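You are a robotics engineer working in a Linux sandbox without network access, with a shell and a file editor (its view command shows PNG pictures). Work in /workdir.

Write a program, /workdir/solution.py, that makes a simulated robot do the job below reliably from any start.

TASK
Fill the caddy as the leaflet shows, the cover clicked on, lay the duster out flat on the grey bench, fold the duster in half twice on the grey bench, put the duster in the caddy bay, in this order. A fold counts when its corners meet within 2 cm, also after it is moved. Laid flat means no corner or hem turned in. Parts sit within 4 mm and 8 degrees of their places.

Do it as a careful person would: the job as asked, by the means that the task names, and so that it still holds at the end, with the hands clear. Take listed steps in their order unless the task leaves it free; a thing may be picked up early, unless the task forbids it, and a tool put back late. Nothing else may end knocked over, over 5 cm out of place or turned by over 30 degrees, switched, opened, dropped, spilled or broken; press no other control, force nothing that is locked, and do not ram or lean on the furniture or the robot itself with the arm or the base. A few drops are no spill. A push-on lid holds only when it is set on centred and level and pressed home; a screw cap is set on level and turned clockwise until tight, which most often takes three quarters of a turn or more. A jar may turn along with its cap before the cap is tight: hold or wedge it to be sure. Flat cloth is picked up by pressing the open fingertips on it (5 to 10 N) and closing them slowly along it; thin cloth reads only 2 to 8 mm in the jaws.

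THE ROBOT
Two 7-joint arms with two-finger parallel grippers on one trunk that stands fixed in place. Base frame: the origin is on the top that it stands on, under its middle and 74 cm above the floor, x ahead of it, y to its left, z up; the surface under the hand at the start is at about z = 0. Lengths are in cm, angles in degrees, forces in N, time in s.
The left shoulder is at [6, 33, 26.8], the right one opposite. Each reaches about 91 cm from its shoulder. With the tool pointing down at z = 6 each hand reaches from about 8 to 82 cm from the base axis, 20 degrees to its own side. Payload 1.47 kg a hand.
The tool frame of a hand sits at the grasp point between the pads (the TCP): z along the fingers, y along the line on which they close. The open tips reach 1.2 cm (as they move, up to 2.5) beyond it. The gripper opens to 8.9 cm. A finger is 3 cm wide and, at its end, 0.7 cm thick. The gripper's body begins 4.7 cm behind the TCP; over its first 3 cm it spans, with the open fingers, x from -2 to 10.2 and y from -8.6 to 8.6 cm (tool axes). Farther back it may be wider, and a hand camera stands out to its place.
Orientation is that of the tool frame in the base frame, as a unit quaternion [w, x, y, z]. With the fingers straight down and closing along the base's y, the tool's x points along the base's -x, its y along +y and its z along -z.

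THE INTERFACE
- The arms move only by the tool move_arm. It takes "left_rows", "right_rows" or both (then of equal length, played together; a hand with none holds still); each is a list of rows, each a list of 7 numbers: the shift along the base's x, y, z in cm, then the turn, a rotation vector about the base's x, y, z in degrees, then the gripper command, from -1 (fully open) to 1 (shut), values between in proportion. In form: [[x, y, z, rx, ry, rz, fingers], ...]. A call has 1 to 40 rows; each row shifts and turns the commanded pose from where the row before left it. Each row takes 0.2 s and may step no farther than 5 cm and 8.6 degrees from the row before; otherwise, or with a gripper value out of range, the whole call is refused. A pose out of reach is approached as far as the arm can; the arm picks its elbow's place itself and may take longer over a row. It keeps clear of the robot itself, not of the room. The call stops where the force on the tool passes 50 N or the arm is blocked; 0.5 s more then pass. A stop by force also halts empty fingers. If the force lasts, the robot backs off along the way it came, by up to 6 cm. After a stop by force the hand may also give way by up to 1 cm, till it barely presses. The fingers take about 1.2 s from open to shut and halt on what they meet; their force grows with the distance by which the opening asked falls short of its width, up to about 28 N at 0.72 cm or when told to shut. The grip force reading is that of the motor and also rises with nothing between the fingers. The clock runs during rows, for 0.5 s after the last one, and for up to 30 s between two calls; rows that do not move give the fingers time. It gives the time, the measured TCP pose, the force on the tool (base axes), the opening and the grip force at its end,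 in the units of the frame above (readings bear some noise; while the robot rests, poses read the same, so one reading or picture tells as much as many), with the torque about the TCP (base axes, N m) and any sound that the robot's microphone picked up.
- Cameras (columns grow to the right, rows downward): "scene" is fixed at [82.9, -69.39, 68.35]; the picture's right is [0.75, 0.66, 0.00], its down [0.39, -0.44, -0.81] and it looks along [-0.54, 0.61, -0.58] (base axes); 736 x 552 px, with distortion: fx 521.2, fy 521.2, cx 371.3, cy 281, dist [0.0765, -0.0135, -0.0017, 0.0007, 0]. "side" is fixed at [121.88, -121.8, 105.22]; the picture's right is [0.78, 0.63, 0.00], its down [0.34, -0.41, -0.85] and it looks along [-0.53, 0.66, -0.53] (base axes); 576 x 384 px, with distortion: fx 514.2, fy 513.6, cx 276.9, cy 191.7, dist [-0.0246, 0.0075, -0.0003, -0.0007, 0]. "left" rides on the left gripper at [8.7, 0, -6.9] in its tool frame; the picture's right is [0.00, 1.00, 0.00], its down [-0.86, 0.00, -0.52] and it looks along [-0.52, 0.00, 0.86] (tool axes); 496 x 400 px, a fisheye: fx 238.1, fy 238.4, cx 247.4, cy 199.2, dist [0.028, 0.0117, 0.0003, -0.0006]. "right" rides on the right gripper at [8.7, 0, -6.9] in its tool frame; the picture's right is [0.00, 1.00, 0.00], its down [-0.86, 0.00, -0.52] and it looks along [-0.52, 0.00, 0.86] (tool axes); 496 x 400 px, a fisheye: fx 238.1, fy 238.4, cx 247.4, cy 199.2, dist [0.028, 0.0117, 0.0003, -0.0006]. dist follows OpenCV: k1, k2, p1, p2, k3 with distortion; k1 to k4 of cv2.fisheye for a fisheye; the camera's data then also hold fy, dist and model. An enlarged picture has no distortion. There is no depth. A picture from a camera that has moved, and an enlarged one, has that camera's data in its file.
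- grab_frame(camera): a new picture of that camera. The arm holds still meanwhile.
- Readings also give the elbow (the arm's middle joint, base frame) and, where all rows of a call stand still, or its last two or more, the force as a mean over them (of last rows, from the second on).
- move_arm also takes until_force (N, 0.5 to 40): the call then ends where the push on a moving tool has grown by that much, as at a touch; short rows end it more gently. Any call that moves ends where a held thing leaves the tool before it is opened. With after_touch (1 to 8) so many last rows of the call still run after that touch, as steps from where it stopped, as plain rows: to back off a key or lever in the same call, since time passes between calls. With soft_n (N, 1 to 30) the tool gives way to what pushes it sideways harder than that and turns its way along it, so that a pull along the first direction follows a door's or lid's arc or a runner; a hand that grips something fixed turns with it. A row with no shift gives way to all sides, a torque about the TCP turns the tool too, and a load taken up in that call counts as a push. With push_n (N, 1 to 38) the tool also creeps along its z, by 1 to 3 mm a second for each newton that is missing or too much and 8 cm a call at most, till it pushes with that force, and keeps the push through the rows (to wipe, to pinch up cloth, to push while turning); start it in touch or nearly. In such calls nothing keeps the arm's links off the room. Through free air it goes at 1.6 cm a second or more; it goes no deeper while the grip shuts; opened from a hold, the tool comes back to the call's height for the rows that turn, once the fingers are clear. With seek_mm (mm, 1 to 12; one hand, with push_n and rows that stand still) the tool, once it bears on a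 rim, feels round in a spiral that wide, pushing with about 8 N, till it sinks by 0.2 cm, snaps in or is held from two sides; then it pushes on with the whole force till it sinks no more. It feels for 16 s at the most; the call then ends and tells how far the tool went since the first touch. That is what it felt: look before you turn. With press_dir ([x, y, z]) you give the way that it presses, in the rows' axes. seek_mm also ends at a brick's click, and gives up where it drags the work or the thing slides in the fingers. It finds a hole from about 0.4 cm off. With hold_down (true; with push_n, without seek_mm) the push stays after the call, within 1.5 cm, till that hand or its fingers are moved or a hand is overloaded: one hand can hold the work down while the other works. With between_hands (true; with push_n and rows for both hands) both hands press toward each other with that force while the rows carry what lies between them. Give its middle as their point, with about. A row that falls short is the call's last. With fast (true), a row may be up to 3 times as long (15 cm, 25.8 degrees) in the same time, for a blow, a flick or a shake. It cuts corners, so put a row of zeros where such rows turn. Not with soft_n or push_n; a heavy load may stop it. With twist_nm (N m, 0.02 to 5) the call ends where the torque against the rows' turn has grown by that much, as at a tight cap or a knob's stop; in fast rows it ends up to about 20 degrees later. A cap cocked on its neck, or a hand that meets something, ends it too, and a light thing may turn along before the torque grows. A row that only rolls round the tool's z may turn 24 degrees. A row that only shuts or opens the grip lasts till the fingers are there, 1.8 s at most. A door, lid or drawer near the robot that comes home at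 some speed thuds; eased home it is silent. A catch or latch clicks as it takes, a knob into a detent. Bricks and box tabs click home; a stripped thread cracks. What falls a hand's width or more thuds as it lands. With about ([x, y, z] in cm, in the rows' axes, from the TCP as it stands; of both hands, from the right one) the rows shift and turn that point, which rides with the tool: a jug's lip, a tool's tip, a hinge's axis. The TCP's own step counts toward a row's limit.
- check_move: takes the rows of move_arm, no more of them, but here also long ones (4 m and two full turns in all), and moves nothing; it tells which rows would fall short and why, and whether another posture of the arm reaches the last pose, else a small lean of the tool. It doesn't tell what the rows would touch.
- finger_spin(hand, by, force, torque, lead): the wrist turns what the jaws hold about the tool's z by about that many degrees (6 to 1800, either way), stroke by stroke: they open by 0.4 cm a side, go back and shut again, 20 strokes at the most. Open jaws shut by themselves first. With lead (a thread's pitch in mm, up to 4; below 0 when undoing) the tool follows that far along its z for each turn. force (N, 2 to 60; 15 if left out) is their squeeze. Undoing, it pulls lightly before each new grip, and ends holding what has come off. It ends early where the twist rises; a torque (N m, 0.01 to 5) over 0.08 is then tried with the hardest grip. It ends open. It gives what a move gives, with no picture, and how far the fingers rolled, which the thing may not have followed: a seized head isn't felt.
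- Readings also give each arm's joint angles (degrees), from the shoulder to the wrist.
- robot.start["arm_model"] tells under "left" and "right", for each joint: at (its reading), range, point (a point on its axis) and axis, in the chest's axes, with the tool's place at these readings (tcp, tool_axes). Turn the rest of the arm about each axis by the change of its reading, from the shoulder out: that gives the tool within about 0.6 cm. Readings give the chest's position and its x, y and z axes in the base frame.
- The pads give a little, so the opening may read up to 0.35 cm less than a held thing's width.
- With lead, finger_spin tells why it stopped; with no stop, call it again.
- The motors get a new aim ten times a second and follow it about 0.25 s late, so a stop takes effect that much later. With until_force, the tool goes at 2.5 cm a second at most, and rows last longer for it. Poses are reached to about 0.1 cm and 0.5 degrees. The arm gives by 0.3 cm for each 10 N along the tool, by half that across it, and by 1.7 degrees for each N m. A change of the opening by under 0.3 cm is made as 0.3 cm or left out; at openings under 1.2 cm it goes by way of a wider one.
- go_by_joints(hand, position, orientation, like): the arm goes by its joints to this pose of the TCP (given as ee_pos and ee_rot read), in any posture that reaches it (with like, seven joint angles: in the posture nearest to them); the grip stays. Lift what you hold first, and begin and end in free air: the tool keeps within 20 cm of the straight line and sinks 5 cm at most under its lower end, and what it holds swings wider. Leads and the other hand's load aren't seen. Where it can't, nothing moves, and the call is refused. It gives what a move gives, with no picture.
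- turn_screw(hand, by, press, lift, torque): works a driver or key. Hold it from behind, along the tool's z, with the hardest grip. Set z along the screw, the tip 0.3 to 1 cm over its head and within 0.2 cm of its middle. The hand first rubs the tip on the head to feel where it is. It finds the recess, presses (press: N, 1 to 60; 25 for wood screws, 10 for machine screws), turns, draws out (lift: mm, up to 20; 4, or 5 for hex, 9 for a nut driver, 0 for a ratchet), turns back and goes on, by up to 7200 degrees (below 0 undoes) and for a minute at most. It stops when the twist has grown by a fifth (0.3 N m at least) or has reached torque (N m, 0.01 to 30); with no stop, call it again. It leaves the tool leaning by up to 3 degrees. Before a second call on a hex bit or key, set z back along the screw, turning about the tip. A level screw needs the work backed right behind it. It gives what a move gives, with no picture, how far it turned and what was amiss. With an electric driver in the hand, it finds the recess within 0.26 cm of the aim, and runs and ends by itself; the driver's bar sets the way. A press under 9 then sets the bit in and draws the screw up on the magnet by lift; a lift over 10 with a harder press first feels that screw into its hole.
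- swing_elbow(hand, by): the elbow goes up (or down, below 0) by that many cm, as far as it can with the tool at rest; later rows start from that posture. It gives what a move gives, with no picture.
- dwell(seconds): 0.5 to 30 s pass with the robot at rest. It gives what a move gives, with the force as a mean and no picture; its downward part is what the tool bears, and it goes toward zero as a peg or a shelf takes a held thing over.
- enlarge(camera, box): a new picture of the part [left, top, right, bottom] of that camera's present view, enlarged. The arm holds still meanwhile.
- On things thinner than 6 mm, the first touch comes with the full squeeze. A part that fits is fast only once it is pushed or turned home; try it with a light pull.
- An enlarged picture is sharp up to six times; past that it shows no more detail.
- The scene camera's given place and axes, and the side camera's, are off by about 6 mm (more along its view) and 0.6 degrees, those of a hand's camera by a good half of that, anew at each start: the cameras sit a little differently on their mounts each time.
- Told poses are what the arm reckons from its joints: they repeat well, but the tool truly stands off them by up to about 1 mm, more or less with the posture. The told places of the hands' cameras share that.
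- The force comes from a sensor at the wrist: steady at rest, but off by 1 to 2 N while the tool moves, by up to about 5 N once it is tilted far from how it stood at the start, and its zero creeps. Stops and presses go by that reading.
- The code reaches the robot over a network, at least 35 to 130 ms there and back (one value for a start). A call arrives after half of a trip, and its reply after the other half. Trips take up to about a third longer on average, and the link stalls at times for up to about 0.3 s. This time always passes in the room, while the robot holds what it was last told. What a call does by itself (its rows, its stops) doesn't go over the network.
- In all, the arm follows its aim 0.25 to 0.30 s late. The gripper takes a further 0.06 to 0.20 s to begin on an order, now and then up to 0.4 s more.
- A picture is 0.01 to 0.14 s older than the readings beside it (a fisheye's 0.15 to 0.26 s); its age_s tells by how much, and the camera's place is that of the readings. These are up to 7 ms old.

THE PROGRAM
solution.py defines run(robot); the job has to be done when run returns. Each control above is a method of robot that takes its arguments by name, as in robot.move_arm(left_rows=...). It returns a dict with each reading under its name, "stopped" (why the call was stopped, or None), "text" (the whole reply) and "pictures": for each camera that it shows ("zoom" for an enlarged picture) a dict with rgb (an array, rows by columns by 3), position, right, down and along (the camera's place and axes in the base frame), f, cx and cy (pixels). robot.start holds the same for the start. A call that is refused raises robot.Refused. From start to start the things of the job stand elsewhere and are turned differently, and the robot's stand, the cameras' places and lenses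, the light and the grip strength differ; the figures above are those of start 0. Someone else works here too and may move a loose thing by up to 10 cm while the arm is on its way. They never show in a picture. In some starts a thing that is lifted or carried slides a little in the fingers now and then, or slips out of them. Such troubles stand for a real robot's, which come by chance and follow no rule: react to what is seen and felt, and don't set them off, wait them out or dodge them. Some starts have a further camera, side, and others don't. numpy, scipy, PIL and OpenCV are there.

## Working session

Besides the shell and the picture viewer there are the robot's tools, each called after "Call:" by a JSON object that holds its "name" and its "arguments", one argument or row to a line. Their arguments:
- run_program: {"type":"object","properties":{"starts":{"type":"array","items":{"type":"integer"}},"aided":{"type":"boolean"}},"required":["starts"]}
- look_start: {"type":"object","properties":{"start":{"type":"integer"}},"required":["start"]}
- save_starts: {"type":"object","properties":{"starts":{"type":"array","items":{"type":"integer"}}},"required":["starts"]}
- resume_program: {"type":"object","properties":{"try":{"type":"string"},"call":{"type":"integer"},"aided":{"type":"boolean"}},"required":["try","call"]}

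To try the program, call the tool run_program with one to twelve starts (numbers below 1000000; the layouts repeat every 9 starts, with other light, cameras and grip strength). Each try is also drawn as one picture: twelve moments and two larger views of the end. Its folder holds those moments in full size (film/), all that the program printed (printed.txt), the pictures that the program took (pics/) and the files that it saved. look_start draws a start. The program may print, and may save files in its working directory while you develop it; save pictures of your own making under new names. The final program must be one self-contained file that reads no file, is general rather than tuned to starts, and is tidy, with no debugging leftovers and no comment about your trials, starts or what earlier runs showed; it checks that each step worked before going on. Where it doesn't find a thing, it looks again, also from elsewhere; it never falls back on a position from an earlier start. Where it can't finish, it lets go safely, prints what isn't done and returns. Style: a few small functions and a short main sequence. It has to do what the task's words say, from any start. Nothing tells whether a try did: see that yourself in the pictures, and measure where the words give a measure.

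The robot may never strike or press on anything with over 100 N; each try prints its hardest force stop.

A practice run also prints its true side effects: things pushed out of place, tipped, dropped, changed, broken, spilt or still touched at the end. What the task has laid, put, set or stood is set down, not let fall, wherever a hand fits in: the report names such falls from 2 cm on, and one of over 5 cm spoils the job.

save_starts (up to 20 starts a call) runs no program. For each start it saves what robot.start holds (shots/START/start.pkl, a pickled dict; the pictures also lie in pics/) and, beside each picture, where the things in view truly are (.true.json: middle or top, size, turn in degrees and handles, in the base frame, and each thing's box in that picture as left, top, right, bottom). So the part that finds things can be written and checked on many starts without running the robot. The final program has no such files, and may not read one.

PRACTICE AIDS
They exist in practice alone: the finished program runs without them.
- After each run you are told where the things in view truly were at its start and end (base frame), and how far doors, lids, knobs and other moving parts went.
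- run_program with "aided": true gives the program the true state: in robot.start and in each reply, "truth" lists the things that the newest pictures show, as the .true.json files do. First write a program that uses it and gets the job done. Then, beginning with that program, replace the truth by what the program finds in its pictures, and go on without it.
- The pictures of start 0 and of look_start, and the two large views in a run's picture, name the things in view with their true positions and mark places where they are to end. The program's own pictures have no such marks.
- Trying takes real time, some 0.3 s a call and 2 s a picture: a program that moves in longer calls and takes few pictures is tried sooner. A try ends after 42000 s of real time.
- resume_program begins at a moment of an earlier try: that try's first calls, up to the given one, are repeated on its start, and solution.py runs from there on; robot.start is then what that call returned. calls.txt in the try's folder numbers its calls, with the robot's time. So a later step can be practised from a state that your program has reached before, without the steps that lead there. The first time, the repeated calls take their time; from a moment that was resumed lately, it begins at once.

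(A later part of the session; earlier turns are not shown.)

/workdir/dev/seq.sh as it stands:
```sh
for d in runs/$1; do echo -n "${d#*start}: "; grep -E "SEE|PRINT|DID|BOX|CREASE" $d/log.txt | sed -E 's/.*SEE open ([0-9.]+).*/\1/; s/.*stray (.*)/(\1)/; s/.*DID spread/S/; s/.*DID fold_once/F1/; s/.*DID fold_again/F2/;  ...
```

Call:
{"name": "run_program", "arguments": {
  "starts": [189,190,191,192,193,194,195,196,197,198,199,200],
  "aided": true
}}

```text
start 189: the program ran to its end; ended at 1099 s after 534 calls; force stops 0; side effects: none; picture: runs/063_start189/film.png
truly, at the start (base frame, cm): pump bottle middle [33.5, -36.5, 6.6], turned 111.0 degrees; slim black marker middle [29.2, -25.3, 6.9], turned 111.0 degrees; slim orange marker middle [31.2, -30.4, 6.9], turned 111.0 degrees; red eraser middle [39.7, -24.6, 2.5], turned 111.0 degrees; pump cover middle [43.2, -33.9, 2.6], turned 111.0 degrees; duster middle [27.4, 2.8, 2.0], its own corners [[36.1, 7.5, 0.3], [35.7, -2.5, 0.4], [17.6, -3.1, 0.3], [26.1, 14.9, 0.6]], 29% lying open; grey bench top [12.6, -2.0, 0.0], turned -90.0 degrees; caddy bay top [37.6, 39.0, 0.6], turned 90.0 degrees; small parts board middle [36.4, -30.1, 1.9], turned 111.0 degrees; cleaning caddy middle [37.6, 35.0, 2.0], turned 90.0 degrees
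truly, at the end (base frame, cm): pump bottle middle [30.8, 24.8, 6.3], turned 124.0 degrees; slim black marker middle [36.3, 22.4, 6.2], turned 112.0 degrees; slim orange marker middle [36.4, 26.7, 6.2], turned 120.0 degrees; red eraser middle [43.1, 24.6, 2.2], turned 180.0 degrees; pump cover middle [30.8, 24.8, 10.8], turned 114.0 degrees; duster middle [38.2, 39.0, 1.9], its own corners [[30.8, 32.3, 1.1], [32.2, 33.3, 2.8], [30.8, 32.9, 2.0], [32.6, 32.2, 1.6]], 26% lying open; grey bench top [12.6, -2.0, 0.0], turned -90.0 degrees; caddy bay top [37.8, 38.7, 0.6], turned 89.0 degrees; cleaning caddy middle [37.7, 34.7, 2.0], turned 89.0 degrees
Setback (folding and stowing the duster): the pinch missed the cloth

start 190: the program ran to its end; ended at 1033 s after 513 calls; force stops 0; side effects: none; picture: runs/063_start190/film.png
truly, at the start (base frame, cm): pump bottle middle [30.6, -30.1, 6.6], turned 98.0 degrees; slim black marker middle [28.9, -18.2, 6.9], turned 98.0 degrees; slim orange marker middle [29.7, -23.7, 6.9], turned 98.0 degrees; red eraser middle [39.3, -19.8, 2.5], turned 98.0 degrees; pump cover middle [40.6, -29.8, 2.6], turned 98.0 degrees; duster middle [27.4, 2.8, 2.0], its own corners [[36.1, 7.5, 0.3], [35.7, -2.5, 0.4], [17.6, -3.1, 0.3], [26.1, 14.9, 0.6]], 29% lying open; grey bench top [12.6, -2.0, 0.0], turned -90.0 degrees; caddy bay top [37.6, 39.0, 0.6], turned 90.0 degrees; small parts board middle [34.8, -24.5, 1.9], turned 98.0 degrees; cleaning caddy middle [37.6, 35.0, 2.0], turned 90.0 degrees
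truly, at the end (base frame, cm): pump bottle middle [30.8, 25.0, 6.3], turned 97.0 degrees; slim black marker middle [36.4, 22.7, 6.2], turned 111.0 degrees; slim orange marker middle [36.5, 27.0, 6.2], turned 87.0 degrees; red eraser middle [43.3, 25.0, 2.2], turned 0.0 degrees; pump cover middle [30.8, 25.0, 10.8], turned 100.0 degrees; duster middle [36.9, 38.8, 2.1], its own corners [[36.2, 38.2, 1.1], [30.1, 44.6, 2.6], [30.3, 46.0, 1.5], [29.8, 45.0, 1.1]], 25% lying open; grey bench top [12.6, -2.0, 0.0], turned -90.0 degrees; caddy bay top [37.7, 39.0, 0.6], turned 90.0 degrees; cleaning caddy middle [37.7, 35.0, 2.0], turned 90.0 degrees; board eraser middle [68.0, 64.6, 25.9], turned 0.0 degrees

start 191: the program ran to its end; ended at 936 s after 478 calls; force stops 0; side effects: none; picture: runs/063_start191/film.png
truly, at the start (base frame, cm): pump bottle middle [6.8, -17.0, 6.6], turned 52.0 degrees; slim black marker middle [14.2, -7.5, 6.9], turned 52.0 degrees; slim orange marker middle [10.8, -11.9, 6.9], turned 52.0 degrees; red eraser middle [20.2, -16.1, 2.5], turned 52.0 degrees; pump cover middle [14.0, -23.9, 2.6], turned 52.0 degrees; duster middle [28.4, 10.9, 2.0], its own corners [[37.9, 8.1, 0.3], [30.5, 1.3, 0.4], [17.4, 13.6, 0.3], [36.1, 20.4, 0.6]], 29% lying open; grey bench top [14.6, 18.0, 0.0], turned -135.0 degrees; caddy bay top [61.2, 29.3, 0.6], turned 45.0 degrees; small parts board middle [13.8, -16.1, 1.9], turned 52.0 degrees; cleaning caddy middle [58.4, 26.5, 2.0], turned 45.0 degrees
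truly, at the end (base frame, cm): pump bottle middle [46.6, 24.2, 6.3], turned 56.0 degrees; slim black marker middle [48.9, 18.6, 6.2], turned 98.0 degrees; slim orange marker middle [52.0, 21.7, 6.2], turned 57.0 degrees; red eraser middle [55.4, 15.5, 2.2], turned -45.0 degrees; pump cover middle [46.6, 24.2, 10.8], turned 51.0 degrees; duster middle [61.1, 29.3, 1.8], its own corners [[62.1, 20.2, 1.0], [61.0, 20.9, 3.3], [60.3, 19.8, 2.2], [62.1, 19.6, 2.0]], 26% lying open; grey bench top [14.6, 18.0, 0.0], turned -135.0 degrees; caddy bay top [61.3, 29.3, 0.6], turned 45.0 degrees; cleaning caddy middle [58.5, 26.5, 2.0], turned 45.0 degrees; board eraser middle [100.8, 25.9, 25.9], turned -45.0 degrees
Setback (placing the eraser): it slipped out of the fingers

start 192: the program ran to its end; ended at 1144 s after 543 calls; force stops 0; side effects: none; picture: runs/063_start192/film.png
truly, at the start (base frame, cm): pump bottle middle [8.9, -11.6, 6.6], turned 19.0 degrees; slim black marker middle [20.2, -7.6, 6.9], turned 19.0 degrees; slim orange marker middle [15.0, -9.4, 6.9], turned 19.0 degrees; red eraser middle [20.7, -18.1, 2.5], turned 19.0 degrees; pump cover middle [11.2, -21.4, 2.6], turned 19.0 degrees; duster middle [28.4, 10.9, 2.0], its own corners [[37.9, 8.1, 0.3], [30.5, 1.3, 0.4], [17.4, 13.6, 0.3], [36.1, 20.4, 0.6]], 29% lying open; grey bench top [14.6, 18.0, 0.0], turned -135.0 degrees; caddy bay top [61.2, 29.3, 0.6], turned 45.0 degrees; cleaning caddy middle [58.4, 26.5, 2.0], turned 45.0 degrees; small parts board middle [15.2, -14.7, 1.9], turned 19.0 degrees
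truly, at the end (base frame, cm): pump bottle middle [46.7, 23.8, 6.3], turned 8.0 degrees; slim black marker middle [48.9, 18.2, 6.2], turned -18.0 degrees; slim orange marker middle [52.0, 21.2, 6.2], turned 4.0 degrees; red eraser middle [55.2, 14.9, 2.2], turned -45.0 degrees; pump cover middle [46.7, 23.8, 10.8], turned 6.0 degrees; duster middle [63.3, 28.7, 2.2], its own corners [[64.9, 30.0, 0.9], [63.1, 20.2, 2.5], [62.1, 19.2, 1.5], [63.7, 19.3, 1.1]], 25% lying open; grey bench top [14.6, 18.0, 0.0], turned -135.0 degrees; caddy bay top [61.4, 28.7, 0.6], turned 44.0 degrees; board eraser middle [100.8, 25.9, 25.9], turned -45.0 degrees; cleaning caddy middle [58.5, 25.9, 2.0], turned 44.0 degrees

start 193: the program ran to its end; ended at 1013 s after 516 calls; force stops 0; side effects: none; picture: runs/063_start193/film.png
truly, at the start (base frame, cm): pump bottle middle [30.5, -35.4, 6.6], turned 86.0 degrees; slim black marker middle [31.3, -23.5, 6.9], turned 86.0 degrees; slim orange marker middle [30.9, -28.9, 6.9], turned 86.0 degrees; red eraser middle [41.1, -27.1, 2.5], turned 86.0 degrees; pump cover middle [40.4, -37.1, 2.6], turned 86.0 degrees; duster middle [27.4, 2.8, 2.0], its own corners [[36.1, 7.5, 0.3], [35.7, -2.5, 0.4], [17.6, -3.1, 0.3], [26.1, 14.9, 0.6]], 29% lying open; grey bench top [12.6, -2.0, 0.0], turned -90.0 degrees; caddy bay top [37.6, 39.0, 0.6], turned 90.0 degrees; small parts board middle [35.8, -30.8, 1.9], turned 86.0 degrees; cleaning caddy middle [37.6, 35.0, 2.0], turned 90.0 degrees
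truly, at the end (base frame, cm): pump bottle middle [31.1, 25.3, 6.3], turned 104.0 degrees; slim black marker middle [36.8, 23.2, 6.2], turned 89.0 degrees; slim orange marker middle [36.8, 27.4, 6.2], turned 98.0 degrees; red eraser middle [43.6, 25.5, 2.2], turned 0.0 degrees; pump cover middle [31.1, 25.3, 10.8], turned 54.0 degrees; duster middle [36.3, 38.6, 2.4], its own corners [[28.6, 41.8, 0.9], [32.5, 32.7, 2.6], [30.7, 32.3, 1.9], [31.5, 30.6, 1.1]], 22% lying open; grey bench top [12.6, -2.0, 0.0], turned -90.0 degrees; caddy bay top [37.9, 39.4, 0.6], turned 90.0 degrees; cleaning caddy middle [37.9, 35.4, 2.0], turned 90.0 degrees; board eraser middle [68.0, 64.6, 25.9], turned 0.0 degrees
Setback (placing the cover): the cover is not in the fingers

start 194: the program ran to its end; ended at 1255 s after 601 calls; force stops 0; side effects: none; picture: runs/063_start194/film.png
truly, at the start (base frame, cm): pump bottle middle [32.1, -33.4, 6.6], turned 84.0 degrees; slim black marker middle [33.4, -21.5, 6.9], turned 84.0 degrees; slim orange marker middle [32.8, -26.9, 6.9], turned 84.0 degrees; red eraser middle [43.0, -25.5, 2.5], turned 84.0 degrees; pump cover middle [41.9, -35.4, 2.6], turned 84.0 degrees; duster middle [27.4, 2.8, 2.0], its own corners [[36.1, 7.5, 0.3], [35.7, -2.5, 0.4], [17.6, -3.1, 0.3], [26.1, 14.9, 0.6]], 29% lying open; grey bench top [12.6, -2.0, 0.0], turned -90.0 degrees; caddy bay top [37.6, 39.0, 0.6], turned 90.0 degrees; small parts board middle [37.6, -29.0, 1.9], turned 84.0 degrees; cleaning caddy middle [37.6, 35.0, 2.0], turned 90.0 degrees
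truly, at the end (base frame, cm): pump bottle middle [30.4, 24.5, 6.3], turned 92.0 degrees; slim black marker middle [36.0, 22.1, 6.2], turned 102.0 degrees; slim orange marker middle [36.1, 26.4, 6.2], turned 71.0 degrees; red eraser middle [42.8, 24.4, 2.2], turned -1.0 degrees; pump cover middle [30.4, 24.5, 10.8], turned 88.0 degrees; duster middle [36.3, 37.7, 2.0], its own corners [[29.3, 43.2, 1.6], [29.5, 43.2, 1.0], [30.2, 44.3, 2.7], [29.3, 45.3, 2.5]], 25% lying open; grey bench top [12.6, -2.0, 0.0], turned -90.0 degrees; caddy bay top [37.4, 38.4, 0.6], turned 89.0 degrees; cleaning caddy middle [37.4, 34.4, 2.0], turned 89.0 degrees
Setback (folding and stowing the duster): the pinch missed the cloth
Setback (folding and stowing the duster): a hem was turned back

start 195: the program ran to its end; ended at 984 s after 492 calls; force stops 0; side effects: none; picture: runs/063_start195/film.png
truly, at the start (base frame, cm): pump bottle middle [31.4, -32.9, 6.6], turned 83.0 degrees; slim black marker middle [32.9, -21.0, 6.9], turned 83.0 degrees; slim orange marker middle [32.2, -26.5, 6.9], turned 83.0 degrees; red eraser middle [42.5, -25.3, 2.5], turned 83.0 degrees; pump cover middle [41.2, -35.2, 2.6], turned 83.0 degrees; duster middle [27.4, 2.8, 2.0], its own corners [[36.1, 7.5, 0.3], [35.7, -2.5, 0.4], [17.6, -3.1, 0.3], [26.1, 14.9, 0.6]], 29% lying open; grey bench top [12.6, -2.0, 0.0], turned -90.0 degrees; caddy bay top [37.6, 39.0, 0.6], turned 90.0 degrees; small parts board middle [37.0, -28.6, 1.9], turned 83.0 degrees; cleaning caddy middle [37.6, 35.0, 2.0], turned 90.0 degrees
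truly, at the end (base frame, cm): pump bottle middle [30.8, 25.0, 6.3], turned 81.0 degrees; slim black marker middle [36.4, 22.8, 6.2], turned 101.0 degrees; slim orange marker middle [36.4, 27.0, 6.2], turned 77.0 degrees; red eraser middle [43.2, 25.1, 2.2], turned 0.0 degrees; pump cover middle [30.8, 25.0, 10.8], turned 75.0 degrees; duster middle [37.6, 38.5, 1.9], its own corners [[32.7, 31.3, 3.1], [31.0, 30.8, 1.8], [32.3, 31.0, 1.7], [35.0, 34.7, 0.9]], 26% lying open; grey bench top [12.6, -2.0, 0.0], turned -90.0 degrees; caddy bay top [37.6, 39.1, 0.6], turned 90.0 degrees; cleaning caddy middle [37.6, 35.1, 2.0], turned 90.0 degrees

start 196: the program ran to its end; ended at 957 s after 481 calls; force stops 0; side effects: none; picture: runs/063_start196/film.png
truly, at the start (base frame, cm): pump bottle middle [32.2, -34.4, 6.6], turned 109.0 degrees; slim black marker middle [28.4, -23.0, 6.9], turned 109.0 degrees; slim orange marker middle [30.2, -28.2, 6.9], turned 109.0 degrees; red eraser middle [38.8, -22.7, 2.5], turned 109.0 degrees; pump cover middle [42.0, -32.2, 2.6], turned 109.0 degrees; duster middle [27.4, 2.8, 2.0], its own corners [[36.1, 7.5, 0.3], [35.7, -2.5, 0.4], [17.6, -3.1, 0.3], [26.1, 14.9, 0.6]], 29% lying open; grey bench top [12.6, -2.0, 0.0], turned -90.0 degrees; caddy bay top [37.6, 39.0, 0.6], turned 90.0 degrees; small parts board middle [35.4, -28.1, 1.9], turned 109.0 degrees; cleaning caddy middle [37.6, 35.0, 2.0], turned 90.0 degrees
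truly, at the end (base frame, cm): pump bottle middle [31.0, 25.0, 6.3], turned 118.0 degrees; slim black marker middle [36.5, 22.7, 6.2], turned 105.0 degrees; slim orange marker middle [36.6, 27.1, 6.2], turned 114.0 degrees; red eraser middle [43.3, 25.1, 2.2], turned 0.0 degrees; pump cover middle [31.0, 25.0, 10.8], turned 105.0 degrees; duster middle [37.3, 37.9, 2.1], its own corners [[30.4, 44.0, 1.8], [30.3, 44.1, 1.2], [31.1, 44.0, 2.8], [30.8, 45.8, 1.7]], 26% lying open; grey bench top [12.6, -2.0, 0.0], turned -90.0 degrees; caddy bay top [37.7, 39.0, 0.6], turned 90.0 degrees; cleaning caddy middle [37.7, 35.0, 2.0], turned 90.0 degrees; board eraser middle [68.0, 64.6, 25.9], turned 0.0 degrees

start 197: the program ran to its end; ended at 1002 s after 485 calls; force stops 0; side effects: none; picture: runs/063_start197/film.png
truly, at the start (base frame, cm): pump bottle middle [30.0, -21.3, 6.6], turned 84.0 degrees; slim black marker middle [31.3, -9.4, 6.9], turned 84.0 degrees; slim orange marker middle [30.7, -14.8, 6.9], turned 84.0 degrees; red eraser middle [40.9, -13.4, 2.5], turned 84.0 degrees; pump cover middle [39.8, -23.4, 2.6], turned 84.0 degrees; duster middle [27.4, 12.8, 2.0], its own corners [[36.1, 17.5, 0.3], [35.7, 7.5, 0.4], [17.6, 6.9, 0.3], [26.1, 24.9, 0.6]], 29% lying open; grey bench top [12.6, 8.0, 0.0], turned -90.0 degrees; caddy bay top [37.6, 49.0, 0.6], turned 90.0 degrees; small parts board middle [35.5, -16.9, 1.9], turned 84.0 degrees; cleaning caddy middle [37.6, 45.0, 2.0], turned 90.0 degrees
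truly, at the end (base frame, cm): pump bottle middle [31.0, 35.3, 6.3], turned 55.0 degrees; slim black marker middle [36.6, 33.0, 6.2], turned 19.0 degrees; slim orange marker middle [36.6, 37.2, 6.2], turned 108.0 degrees; red eraser middle [43.5, 35.4, 2.2], turned 0.0 degrees; pump cover middle [31.0, 35.3, 10.8], turned 85.0 degrees; duster middle [37.8, 48.4, 1.8], its own corners [[31.6, 41.3, 1.9], [31.7, 41.2, 1.3], [32.5, 42.7, 2.9], [31.0, 41.3, 2.5]], 26% lying open; grey bench top [12.6, 8.0, 0.0], turned -90.0 degrees; caddy bay top [37.8, 49.3, 0.6], turned 90.0 degrees; cleaning caddy middle [37.8, 45.3, 2.0], turned 90.0 degrees

start 198: the program ran to its end; ended at 1027 s after 513 calls; force stops 0; side effects: none; picture: runs/063_start198/film.png
truly, at the start (base frame, cm): pump bottle middle [33.5, -36.5, 6.6], turned 111.0 degrees; slim black marker middle [29.2, -25.3, 6.9], turned 111.0 degrees; slim orange marker middle [31.2, -30.4, 6.9], turned 111.0 degrees; red eraser middle [39.7, -24.6, 2.5], turned 111.0 degrees; pump cover middle [43.2, -33.9, 2.6], turned 111.0 degrees; duster middle [27.4, 2.8, 2.0], its own corners [[36.1, 7.5, 0.3], [35.7, -2.5, 0.4], [17.6, -3.1, 0.3], [26.1, 14.9, 0.6]], 29% lying open; grey bench top [12.6, -2.0, 0.0], turned -90.0 degrees; caddy bay top [37.6, 39.0, 0.6], turned 90.0 degrees; small parts board middle [36.4, -30.1, 1.9], turned 111.0 degrees; cleaning caddy middle [37.6, 35.0, 2.0], turned 90.0 degrees
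truly, at the end (base frame, cm): pump bottle middle [30.9, 24.7, 6.3], turned 117.0 degrees; slim black marker middle [36.4, 22.4, 6.2], turned 118.0 degrees; slim orange marker middle [36.5, 26.7, 6.2], turned 112.0 degrees; red eraser middle [43.2, 24.6, 2.2], turned 179.0 degrees; pump cover middle [30.9, 24.7, 10.8], turned 121.0 degrees; duster middle [38.3, 38.6, 1.8], its own corners [[32.2, 32.7, 2.9], [30.7, 31.6, 2.5], [31.6, 31.8, 1.7], [31.6, 32.5, 1.0]], 26% lying open; grey bench top [12.6, -2.0, 0.0], turned -90.0 degrees; caddy bay top [37.8, 38.7, 0.6], turned 89.0 degrees; board eraser middle [68.0, 64.6, 25.9], turned 0.0 degrees; cleaning caddy middle [37.8, 34.7, 2.0], turned 89.0 degrees

start 199: the program ran to its end; ended at 930 s after 479 calls; force stops 0; side effects: none; picture: runs/063_start199/film.png
truly, at the start (base frame, cm): pump bottle middle [30.6, -30.1, 6.6], turned 98.0 degrees; slim black marker middle [28.9, -18.2, 6.9], turned 98.0 degrees; slim orange marker middle [29.7, -23.7, 6.9], turned 98.0 degrees; red eraser middle [39.3, -19.8, 2.5], turned 98.0 degrees; pump cover middle [40.6, -29.8, 2.6], turned 98.0 degrees; duster middle [27.4, 2.8, 2.0], its own corners [[36.1, 7.5, 0.3], [35.7, -2.5, 0.4], [17.6, -3.1, 0.3], [26.1, 14.9, 0.6]], 29% lying open; grey bench top [12.6, -2.0, 0.0], turned -90.0 degrees; caddy bay top [37.6, 39.0, 0.6], turned 90.0 degrees; small parts board middle [34.8, -24.5, 1.9], turned 98.0 degrees; cleaning caddy middle [37.6, 35.0, 2.0], turned 90.0 degrees
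truly, at the end (base frame, cm): pump bottle middle [30.8, 25.0, 6.3], turned 99.0 degrees; slim black marker middle [36.4, 22.8, 6.2], turned 104.0 degrees; slim orange marker middle [36.4, 27.1, 6.2], turned 95.0 degrees; red eraser middle [43.3, 25.1, 2.2], turned 0.0 degrees; pump cover middle [30.8, 25.0, 10.8], turned 100.0 degrees; duster middle [37.0, 38.8, 1.8], its own corners [[30.2, 45.1, 1.8], [30.5, 46.1, 1.1], [30.4, 44.3, 3.2], [30.4, 46.2, 2.4]], 25% lying open; grey bench top [12.6, -2.0, 0.0], turned -90.0 degrees; caddy bay top [37.6, 39.0, 0.6], turned 90.0 degrees; cleaning caddy middle [37.6, 35.0, 2.0], turned 90.0 degrees; board eraser middle [68.0, 64.6, 25.9], turned 0.0 degrees

start 200: the program ran to its end; ended at 897 s after 449 calls; force stops 0; side effects: none; picture: runs/063_start200/film.png
truly, at the start (base frame, cm): pump bottle middle [6.8, -17.0, 6.6], turned 52.0 degrees; slim black marker middle [14.2, -7.5, 6.9], turned 52.0 degrees; slim orange marker middle [10.8, -11.9, 6.9], turned 52.0 degrees; red eraser middle [20.2, -16.1, 2.5], turned 52.0 degrees; pump cover middle [14.0, -23.9, 2.6], turned 52.0 degrees; duster middle [28.4, 10.9, 2.0], its own corners [[37.9, 8.1, 0.3], [30.5, 1.3, 0.4], [17.4, 13.6, 0.3], [36.1, 20.4, 0.6]], 29% lying open; grey bench top [14.6, 18.0, 0.0], turned -135.0 degrees; caddy bay top [61.2, 29.3, 0.6], turned 45.0 degrees; small parts board middle [13.8, -16.1, 1.9], turned 52.0 degrees; cleaning caddy middle [58.4, 26.5, 2.0], turned 45.0 degrees
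truly, at the end (base frame, cm): pump bottle middle [46.6, 24.3, 6.3], turned 41.0 degrees; slim black marker middle [48.9, 18.7, 6.2], turned 65.0 degrees; slim orange marker middle [51.9, 21.7, 6.2], turned 43.0 degrees; red eraser middle [55.3, 15.4, 2.2], turned -45.0 degrees; pump cover middle [46.6, 24.3, 10.8], turned 60.0 degrees; duster middle [61.8, 28.6, 1.8], its own corners [[62.7, 20.1, 3.0], [60.9, 18.6, 2.3], [61.7, 19.4, 1.8], [61.2, 19.0, 1.2]], 26% lying open; grey bench top [14.6, 18.0, 0.0], turned -135.0 degrees; caddy bay top [61.3, 29.3, 0.6], turned 45.0 degrees; cleaning caddy middle [58.4, 26.5, 2.0], turned 45.0 degrees; board eraser middle [100.8, 25.9, 25.9], turned -45.0 degrees
```

```bash
cd /workdir; python3 dev/ev4.py '063*' | sed -E 's/  CA/\n      CA/g; s/ 3D [0-9.]+//g'; sh dev/seq.sh '063*' | sed 's/F2.*//'
```

```text
189  B 0.4,0.4 F1  1.2,-0.3  0.9,-0.5  F2   1.3,-0.4|  0.1, 1.6| -0.1,-0.3| MAX 2.3 z0.3,1.1,1.4,2.0 w1.0
      CA A  1.8,-0.5|  0.6, 1.5| -0.6,-0.3| MAX 2.4 z0.9,1.9,2.1,3.0 w2.3 o0.27
      CA j1.3  1.0, 0.0| -0.3, 1.6| -0.7, 0.5| MAX 2.1 z1.2,3.9,3.1,4.3 w2.3 o0.24
      CA j-1.2  1.4, 0.1| -0.1, 1.8| -0.7, 0.2| MAX 2.3 z0.9,2.0,2.2,3.2 w2.3 o0.26
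      CA E  0.1,-1.8| -0.6, 0.0| -1.0,-1.4| MAX 1.9 z1.1,1.6,2.0,2.8 w1.6 o0.26
190  B 0.7,0.5 F1  0.8,-0.3  0.7,-0.5  F2   0.7,-0.3|  0.1, 0.5| -0.2,-1.4| MAX 1.9 z0.3,1.0,1.4,2.8 w0.9
      CA E  6.5, 7.9|  5.9, 8.5|  6.1, 6.9| MAX 10.4 z0.8,1.1,1.4,2.5 w1.9 o0.25
      CA j1.3  5.0, 7.1|  4.5, 7.8|  4.7, 7.1| MAX 9.0 z0.9,1.0,1.5,2.4 w1.9 o0.24
      CA j-1.2  5.1, 7.9|  4.4, 8.5|  4.9, 7.2| MAX 9.6 z0.9,1.0,1.4,2.5 w1.9 o0.25
      CA A  5.2, 7.8|  4.5, 8.7|  5.0, 7.3| MAX 9.8 z1.1,1.1,1.5,2.6 w2.6 o0.25
191  B 0.5,0.5 F1  0.9, 0.1  0.8, 0.0  F2   1.0, 0.0| -0.1, 1.3| -0.4,-0.3| MAX 1.7 z0.3,1.1,1.4,2.6 w1.1
      CA A  0.1,-0.1| -1.3, 1.3| -2.0,-0.5| MAX 2.1 z1.1,2.0,2.4,3.5 w2.4 o0.27
      CA j1.3  0.4, 0.9| -0.8, 2.0| -1.3, 1.2| MAX 2.1 z2.0,3.8,3.2,4.6 w2.4 o0.24
      CA j-1.2  0.5, 0.5| -1.4, 1.5| -1.7, 0.5| MAX 2.2 z1.0,2.0,2.5,3.8 w2.4 o0.27
      CA E  0.4, 0.4| -1.1, 1.5| -1.3, 0.2| MAX 1.8 z1.0,2.0,2.2,3.3 w1.9 o0.26
192  B 0.5,0.5 F1  0.9,-0.4  0.8,-0.2  F2   0.9,-0.4|  0.6, 0.6|  0.3,-1.3| MAX 2.0 z0.3,1.0,1.5,2.6 w0.9
      CA E  9.3, 9.2|  8.5, 9.8|  7.8, 8.0| MAX 13.1 z0.9,1.2,1.7,2.3 w1.6 o0.26
      CA j1.3  7.6, 8.8|  7.3, 9.8|  7.7, 8.6| MAX 12.2 z0.9,1.4,1.8,3.4 w1.6 o0.24
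      CA j-1.2  8.2, 9.3|  7.5,10.3|  8.1, 8.7| MAX 12.7 z0.9,1.0,1.5,2.6 w1.6 o0.25
      CA A  6.4, 8.7|  5.3, 9.8|  5.3, 8.4| MAX 11.2 z0.9,1.1,1.5,2.5 w2.3 o0.25
193  B 0.5,0.5 F1  0.9, 0.1  1.0, 0.2  F2   1.0, 0.1|  0.4, 0.6|  0.0,-1.1| MAX 1.7 z0.3,1.0,1.4,2.6 w0.8
      CA A 14.0,-0.1| 12.9, 0.9| 12.0,-0.7| MAX 14.0 z0.9,1.1,1.7,2.5 w1.8 o0.24
      CA j1.3 13.3, 0.2| 12.7, 1.2| 12.5,-0.0| MAX 13.3 z0.9,2.5,2.5,3.2 w1.8 o0.23
      CA j-1.2 14.0,-0.1| 12.9, 0.9| 12.6,-0.7| MAX 14.0 z0.9,1.2,1.9,2.7 w1.8 o0.24
      CA E 11.3,-2.5|  9.6,-1.8|  9.2,-3.6| MAX 11.6 z0.9,1.1,1.9,2.6 w1.8 o0.22
194  A 0.5,0.4 F1  0.2, 0.6  1.0, 0.3  F2   0.2, 0.7|  0.1,-6.9| -0.5,-7.0| MAX 7.7 z0.3,1.0,3.4,2.7 w0.9
      CA E  0.2,-0.2|  0.5, 1.9| -0.4, 0.3| MAX 2.1 z1.0,1.6,2.3,2.7 w1.9 o0.27
      CA j1.3  0.0,-0.5| -0.0, 1.7|  0.1, 1.2| MAX 2.2 z1.0,1.6,2.7,3.2 w1.9 o0.24
      CA j-1.2  0.1,-0.2| -0.0, 1.9| -0.3, 0.9| MAX 2.1 z1.0,1.6,2.2,2.9 w1.9 o0.26
      CA A  0.2, 0.0|  0.0, 2.1| -0.8, 1.0| MAX 2.1 z1.0,1.6,2.5,2.7 w2.2 o0.25
195  A 0.6,0.5 F1  0.7, 0.3  1.1, 0.4  F2   0.7, 0.4| -0.2, 1.7| -0.4, 0.0| MAX 1.7 z0.3,0.8,1.1,2.1 w0.9
      CA A  0.2, 0.4| -0.1, 1.7| -1.2, 0.0| MAX 2.0 z1.1,1.8,1.7,2.7 w2.3 o0.26
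      CA j1.3 -0.1, 0.5| -0.2, 1.4| -0.4, 0.4| MAX 1.4 z2.3,2.9,2.4,4.2 w2.3 o0.24
      CA j-1.2  0.1, 0.6| -0.7, 1.7| -0.8, 0.2| MAX 1.9 z1.2,1.8,1.8,2.9 w2.3 o0.26
      CA E  3.5, 3.0|  3.6, 4.3|  3.2, 2.6| MAX 5.6 z0.9,1.7,1.8,3.1 w2.0 o0.26
196  A 0.5,0.5 F1  0.7, 0.2  0.8, 0.2  F2   0.6, 0.3| -0.3, 1.8| -0.7,-0.0| MAX 1.8 z0.3,0.8,0.9,2.1 w0.9
      CA E  0.0, 0.6| -0.5, 2.0| -0.9,-0.2| MAX 2.2 z1.1,1.6,1.7,2.9 w1.9 o0.27
      CA j1.3 -0.0, 0.1| -0.2, 1.7| -0.3, 0.4| MAX 1.7 z1.3,2.3,1.6,3.7 w1.9 o0.25
      CA j-1.2  0.1, 0.1| -0.5, 2.0| -0.4, 0.1| MAX 2.0 z1.0,1.6,1.6,3.0 w1.9 o0.26
      CA A -0.1,-0.1| -0.7, 1.6| -0.8,-0.2| MAX 1.8 z1.2,1.8,1.7,2.8 w2.2 o0.26
197  A 0.4,0.4 F1  0.1, 0.6  1.0, 0.5  F2   0.1, 0.6| -0.1, 1.3| -0.8,-0.5| MAX 1.9 z0.3,0.9,1.4,2.5 w0.8
      CA A -0.0, 0.6| -0.3, 1.3| -1.6,-0.4| MAX 2.1 z1.0,1.8,2.3,2.9 w2.0 o0.26
      CA j1.3 -0.3, 0.6| -0.7, 1.4| -1.6,-0.2| MAX 1.8 z3.3,3.9,4.3,4.4 w2.0 o0.23
      CA j-1.2 -0.1, 0.5| -0.5, 1.3| -1.4,-0.4| MAX 1.9 z1.6,2.2,2.7,3.1 w2.0 o0.26
      CA E -0.1, 0.1| -0.1, 0.7| -1.5,-0.9| MAX 2.1 z1.3,1.9,2.5,2.9 w1.9 o0.26
198  A 0.5,0.5 F1  0.8, 0.6  1.3, 0.5  F2   0.8, 0.6|  0.6, 1.1| -0.4,-0.6| MAX 2.0 z0.3,0.9,1.4,2.3 w0.8
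      CA A  1.1, 0.7|  0.9, 1.5| -0.2,-0.1| MAX 2.0 z0.9,1.4,1.8,2.6 w2.1 o0.25
      CA j1.3  0.5,-0.2|  1.3, 1.8|  0.3, 0.5| MAX 2.2 z1.2,3.2,4.2,4.5 w2.1 o0.25
      CA j-1.2  0.5, 0.0|  0.5, 1.4| -0.4,-0.1| MAX 1.8 z0.9,1.6,2.4,2.8 w2.1 o0.26
      CA E  0.7, 0.0|  0.9, 0.9| -0.2,-0.6| MAX 1.9 z1.0,1.7,2.5,2.9 w1.9 o0.26
199  A 0.5,0.5 F1  1.1,-0.0  0.9,-0.0  F2   1.0,-0.0|  0.5, 0.7|  0.1,-1.1| MAX 1.8 z0.3,0.8,1.3,2.2 w0.9
      CA E  0.3,-0.4| -0.3, 0.3| -0.9,-1.8| MAX 2.2 z1.0,1.7,2.1,2.9 w1.8 o0.27
      CA j1.3  0.0,-1.5| -0.0, 0.2| -0.2,-1.3| MAX 1.7 z1.1,2.3,2.3,3.7 w1.8 o0.24
      CA j-1.2  0.5,-1.0| -0.0, 0.3| -0.1,-1.6| MAX 1.9 z1.0,1.7,2.1,3.1 w1.8 o0.26
      CA A  0.4,-1.0|  0.1, 0.1|  0.2,-1.8| MAX 1.9 z1.1,1.8,2.4,3.2 w2.2 o0.25
200  A 0.5,0.5 F1  0.8,-0.0  0.5,-0.1  F2   0.8,-0.0|  0.3, 1.0|  0.5,-0.9| MAX 1.8 z0.3,0.8,1.0,2.1 w0.9
      CA A  0.7,-0.1|  0.9, 0.4|  0.7,-2.0| MAX 2.4 z0.9,1.5,2.0,3.0 w2.0 o0.26
      CA j1.3  0.0,-0.4| -0.1, 0.2|  0.4,-1.3| MAX 1.6 z1.1,1.7,2.1,3.8 w2.0 o0.23
      CA j-1.2  0.2,-0.4|  0.0, 0.6|  0.5,-1.3| MAX 2.0 z1.0,1.7,1.9,3.1 w2.0 o0.26
      CA E  0.1,-0.6|  0.0, 0.5|  0.4,-1.8| MAX 2.3 z1.2,1.8,2.3,3.0 w1.9 o0.26
189: 0.29 (11.0) S 0.77 (4.9) S 0.92 (2.5) [the pinch miss] 0.91 (1.5) S 1.00 (0.5) F1 0.50 (0.9) 
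190: 0.29 (11.2) S 0.74 (4.5) S 0.96 (2.5) S 0.99 (0.8) F1 0.50 (0.9) 
191: [it slipped out] 0.29 (12.5) S 0.71 (2.6) S 1.00 (0.8) F1 0.50 (0.8) 
192: 0.29 (12.1) S 0.44 (8.7) S 0.64 (6.4) S 0.93 (1.5) S 1.00 (0.5) F1 0.50 (1.0) 
193: [the cover is n] 0.29 (12.6) S 0.83 (8.2) S 1.00 (0.6) F1 0.51 (0.8) 
194: 0.29 (11.1) S 0.80 (3.1) S 0.79 (3.1) [the pinch miss] 0.79 (5.6) S 1.00 (0.4) F1 0.50 (0.9) 
195: 0.29 (12.1) S 0.74 (3.0) S 0.96 (4.7) S 1.00 (0.4) F1 0.51 (1.1) 
196: 0.29 (11.3) S 0.89 (2.1) S 1.00 (0.6) F1 0.51 (0.8) 
197: 0.29 (11.7) S 0.57 (2.5) S 0.99 (0.4) F1 0.51 (0.8) 
198: 0.29 (11.9) S 0.75 (2.0) S 0.94 (6.7) S 1.00 (0.4) F1 0.51 (1.1) 
199: 0.29 (11.0) S 0.66 (5.3) S 0.99 (0.5) F1 0.51 (0.7) 
200: 0.29 (11.7) S 0.62 (9.1) S 1.00 (0.5) F1 0.51 (0.6) 
```

```bash
cd /workdir
python3 dev/ev4.py '060*' '061*' | sed -E 's/  CA.*//; s/3D.*//' | sort -k2,3
```

```text
158 s10 A 0.7,0.5 F1  0.7, 0.6  1.1, 0.6  F2   0.7, 0.6|  0.6, 0.7|  0.3,-1.2| MAX 1.9 
153 s18 A 0.7,0.5 F1  3.4, 2.1 -0.9, 0.5  F2   3.5, 2.1|  2.9, 2.4|  4.1, 0.8| MAX 4.2 
157 s18 A 0.7,0.5 F1  1.8, 0.8 -1.0, 0.7  F2   1.7, 0.8|  0.5, 0.8|  1.6,-0.4| MAX 1.9 
160 s18 A 0.5,0.5 F1  2.6, 2.1 -0.8, 0.5  F2   2.7, 2.1|  2.0, 2.3|  2.8, 0.9| MAX 3.4 
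155 s18 B 0.5,0.6 F1  0.4, 0.1 -0.7, 0.2  F2   0.4, 0.1| -0.7, 0.8|  0.3,-1.1| MAX 2.1 
164 s18 B 0.5,0.5 F1  0.7, 0.8  0.6, 0.6  F2   0.8, 0.8| -0.4, 1.1| -0.2,-0.3| MAX 1.4 
154 s26 A 0.5,0.5 F1 -1.3, 2.3 -0.2, 2.1
154 s26 A 0.6,0.5 F1  2.1, 1.0  0.8, 0.8  F2   2.1, 0.9|  1.0, 1.3|  0.9,-0.5| MAX 2.3 
162 s26 A 0.5,0.5 F1  1.2, 1.5  1.5, 1.6
162 s26 A 0.5,0.6 F1  1.5, 1.9  1.4, 1.6
163 s26 A 0.7,0.5 F1  2.8, 0.8 -0.1, 0.7  F2   2.8, 0.8|  1.6, 0.4|  1.7,-1.0| MAX 2.9 
159 s26 B 0.4,0.6 F1  0.6, 1.2  0.4, 0.9  F2   0.6, 1.2|  0.0, 1.4| -0.7,-6.1| MAX 7.5 
161 s26 B 0.7,0.4 F1  0.6, 1.3  0.6, 1.3  F2   0.7, 1.3|  0.8, 0.3|  0.5,-0.1| MAX 1.5 
166 w6.4 A 0.7,0.5 F1  2.3, 1.1  1.3, 1.2  F2   2.3, 1.1|  1.4, 0.8|  0.6,-0.1| MAX 2.5 
167 w6.4 A 0.8,0.6 F1  0.9, 1.7  0.9, 1.7  F2   0.9, 1.7|  0.5, 1.3| -0.2, 1.1| MAX 1.9 
168 w6.4 A 0.5,0.8 F1 -0.1, 1.3  0.2, 1.8  F2  -0.1, 1.2| -0.6, 1.2| -0.5, 0.8| MAX 1.4 
169 w6.4 A 0.5,0.8 F1  0.2, 1.7  1.4, 2.0
169 w6.4 A 0.7,0.6 F1  1.7, 1.3  0.4, 1.3  F2   1.7, 1.3|  1.2, 0.6|  0.9, 0.2| MAX 2.1 
170 w6.4 A 0.8,0.8 F1  1.8, 0.8  0.4, 1.1  F2   1.7, 0.7|  1.3, 0.5|  1.0,-0.2| MAX 1.8 
172 w6.4 A 0.6,0.6 F1  0.8, 2.1  1.9, 1.9
172 w6.4 A 0.8,0.6 F1  2.0, 1.5  1.3, 1.4  F2   2.0, 1.3|  1.3, 0.5|  0.5,-0.4| MAX 2.4 
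173 w6.4 A 0.8,0.8 F1  1.1, 0.9 -0.5, 1.3  F2   1.1, 0.9|  0.4,-0.1|  1.0,-0.7| MAX 1.6 
174 w6.4 A 0.7,0.6 F1 -1.4, 2.1 -0.1, 2.1
165 w6.4 B 0.5,0.5 F1  0.6, 1.8  2.5, 1.6  F2   0.7, 1.9|  1.2, 0.7| -1.0, 0.6| MAX 2.2 
171 w6.4 B 0.7,0.5 F1  0.8, 1.0  0.7, 1.0  F2   0.8, 1.0|  0.6, 1.0| -0.1,-0.1| MAX 1.4 
175 w6.4 B 0.6,0.6 F1  0.6, 1.0  0.3, 1.0  F2   0.6, 1.1| -0.1, 0.8| -0.3, 0.1| MAX 1.3 
175 w6.4 B 0.6,0.7 F1  0.6, 1.2  1.1, 1.1  F2   0.5, 1.2| -0.1, 0.6| -0.8, 0.2| MAX 1.6 
165 w8.5 A 0.8,0.8 F1  1.7, 1.0  0.7, 1.1  F2   1.6, 1.1|  0.5, 1.0| -0.1, 0.3| MAX 1.9 
166 w8.5 A 0.9,0.6 F1  2.5, 1.2  0.0, 1.0  F2   2.4, 1.3|  0.7, 0.5|  0.5,-0.1| MAX 2.7 
167 w8.5 A 0.8,1.0 F1  0.8, 2.2  0.9, 1.9  F2   0.8, 2.1| -0.3, 1.5| -1.1, 1.3| MAX 2.2 
167 w8.5 A 1.0,0.6 F1  2.3, 1.2  0.1, 1.0  F2   2.2, 1.3|  1.8, 0.2|  1.7,-0.5| MAX 2.6 
169 w8.5 A 0.8,1.1 F1  3.1, 0.3  0.8, 0.8  F2   3.0, 0.3|  1.4, 1.2|  0.8,-0.4| MAX 3.0 
170 w8.5 A 0.7,0.8 F1 -0.4, 1.4 -1.1, 1.2
172 w8.5 A 0.9,0.9 F1  0.6, 1.7  0.4, 1.7  F2   0.6, 1.6|  0.7,-0.1|  0.3,-0.2| MAX 1.9 
173 w8.5 A 0.9,0.6 F1  0.9, 1.5  1.3, 1.8
174 w8.5 A 0.6,0.5 F1  0.3, 1.8  0.7, 2.0
174 w8.5 A 0.8,0.7 F1  0.3, 1.4  0.8, 1.6  F2   0.3, 1.6| -0.3, 1.3| -1.0, 1.0| MAX 1.6 
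175 w8.5 A 0.7,1.0 F1 -0.3, 1.8  0.9, 2.2  F2  -0.4, 1.9| -0.7, 1.3| -1.5, 1.4| MAX 2.1 
168 w8.5 B 0.8,0.7 F1  1.2, 0.4  0.2, 0.7  F2   1.2, 0.5|  1.2, 0.6|  1.2,-0.3| MAX 1.3 
170 w8.5 B 0.8,0.5 F1  1.4, 0.2 -0.0,-0.1  F2   1.3, 0.3|  0.5, 0.9|  1.4,-2.3| MAX 3.3 
171 w8.5 B 0.6,0.6 F1  0.1, 0.9 -0.2, 0.6  F2   0.0, 0.9| -0.7, 1.1| -0.4, 0.2| MAX 1.3 
171 w8.5 B 0.8,0.6 F1  1.2, 0.5  0.4, 0.7  F2   1.2, 0.5|  0.8, 0.8|  0.8,-0.3| MAX 1.3 
173 w8.5 B 0.6,0.5 F1  0.8, 0.3 -0.2, 0.6  F2   0.8, 0.5|  0.3, 0.6|  0.4,-0.6| MAX 1.1 
176 w8.5 B 0.7,0.7 F1 -0.0, 0.7 -1.0, 0.6  F2   0.1, 0.7| -0.8, 1.2|  0.5,-0.1| MAX 1.8 
```

```bash
cd /workdir && cat dev/s13.py dev/s14.py | head -70; for s in 196 189 191 197; do grep -E "SEE open (1.0|0.99)" runs/063_start$s/log.txt | cut -c1-150; done
```

```text
# ---- study: skewed pinch in fold 1, carry inset
_S=dict(tag=None,carries=0,next=None); _P['names']=('VAR',); VAR=''
def _hash(): return int(abs(_RIG[0].robot.start['pictures']['scene']['position'][0])*100)
_tend=tend_duster
def tend_duster(rig,eyes,folds):
    global SKEW,INSET,VAR
    _S['n']=_S.get('n',0)+1
    if _S['n']>12: return True
    SKEW=(10,18,26)[_hash()%3]; INSET=(4.2,3)[_hash()//3%2]; VAR='s%d'%SKEW if len(folds)==0 else 'i%.1f'%INSET if len(folds)==2 else ''
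    return _tend(rig,eyes,folds)

# ---- study: wide skewed pinch in fold 1, carry inset; three cycles
_S=dict(n=0,f1=0); _P['names']=('VAR',); VAR=''
def _hash(): return int(abs(_RIG[0].robot.start['pictures']['scene']['position'][0])*100)
_tend=tend_duster
_once=fold_once
def fold_once(*a): r=_once(*a); _S['f1']+=1; return r
def tend_duster(rig,eyes,folds):
    global SKEW,WIDE,INSET,VAR
    _S['n']+=1
    if _S['n']>22 and not folds: return True
    WIDE,SKEW=((6.4,11),(8.5,9))[(_hash()+_S['f1'])%2]; HALVE[1]=(-12,13.7-WIDE/2,15,0)
    INSET=(4.2,6.4)[(_hash()+_S['f1'])//2%2]; VAR='w%.1f'%WIDE if len(folds)==0 else 'i%.1f'%INSET if len(folds)==2 else ''
    if _tend(rig,eyes,folds):
        if _S['f1']>=3 or _S['n']>17: return True
        o=_VIEWS[-1]['outline']; f=folds[0]; folds.clear(); VAR=''
        open_out(rig,eyes,evenly(o[ConvexHull(o[:,:2]).vertices]),box_of(o,f)[0][0],True)
[625 #291] SEE open 1.00 top 1.1 [[19.6,15.6,0.3],[49.2,14.5,0.3],[47.5,-15.3,0.3],[18.5,-13.4,0.4]] d [29.  29.1 29.6 29.8 41.5 41.6]
[791 #354] SEE open 1.00 top 0.9 [[47.4,15.6,0.3],[48.0,-14.1,0.3],[18.1,-14.1,0.3],[18.4,14.8,0.4]] d [28.9 29.  29.7 29.9 41.4 41.7]
[630 #291] SEE open 1.00 top 1.0 [[51.3,3.9,0.3],[26.9,-12.8,0.8],[10.5,11.5,0.3],[34.2,28.2,0.7]] d [29.  29.3 29.6 29.7 41.5 41.6]
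[687 #304] SEE open 0.99 top 1.1 [[19.2,23.9,0.3],[48.1,22.4,0.3],[46.1,-7.3,0.3],[16.6,-5.0,0.6]] d [28.9 29.  29.6 29.8 41.2 41.7]
```

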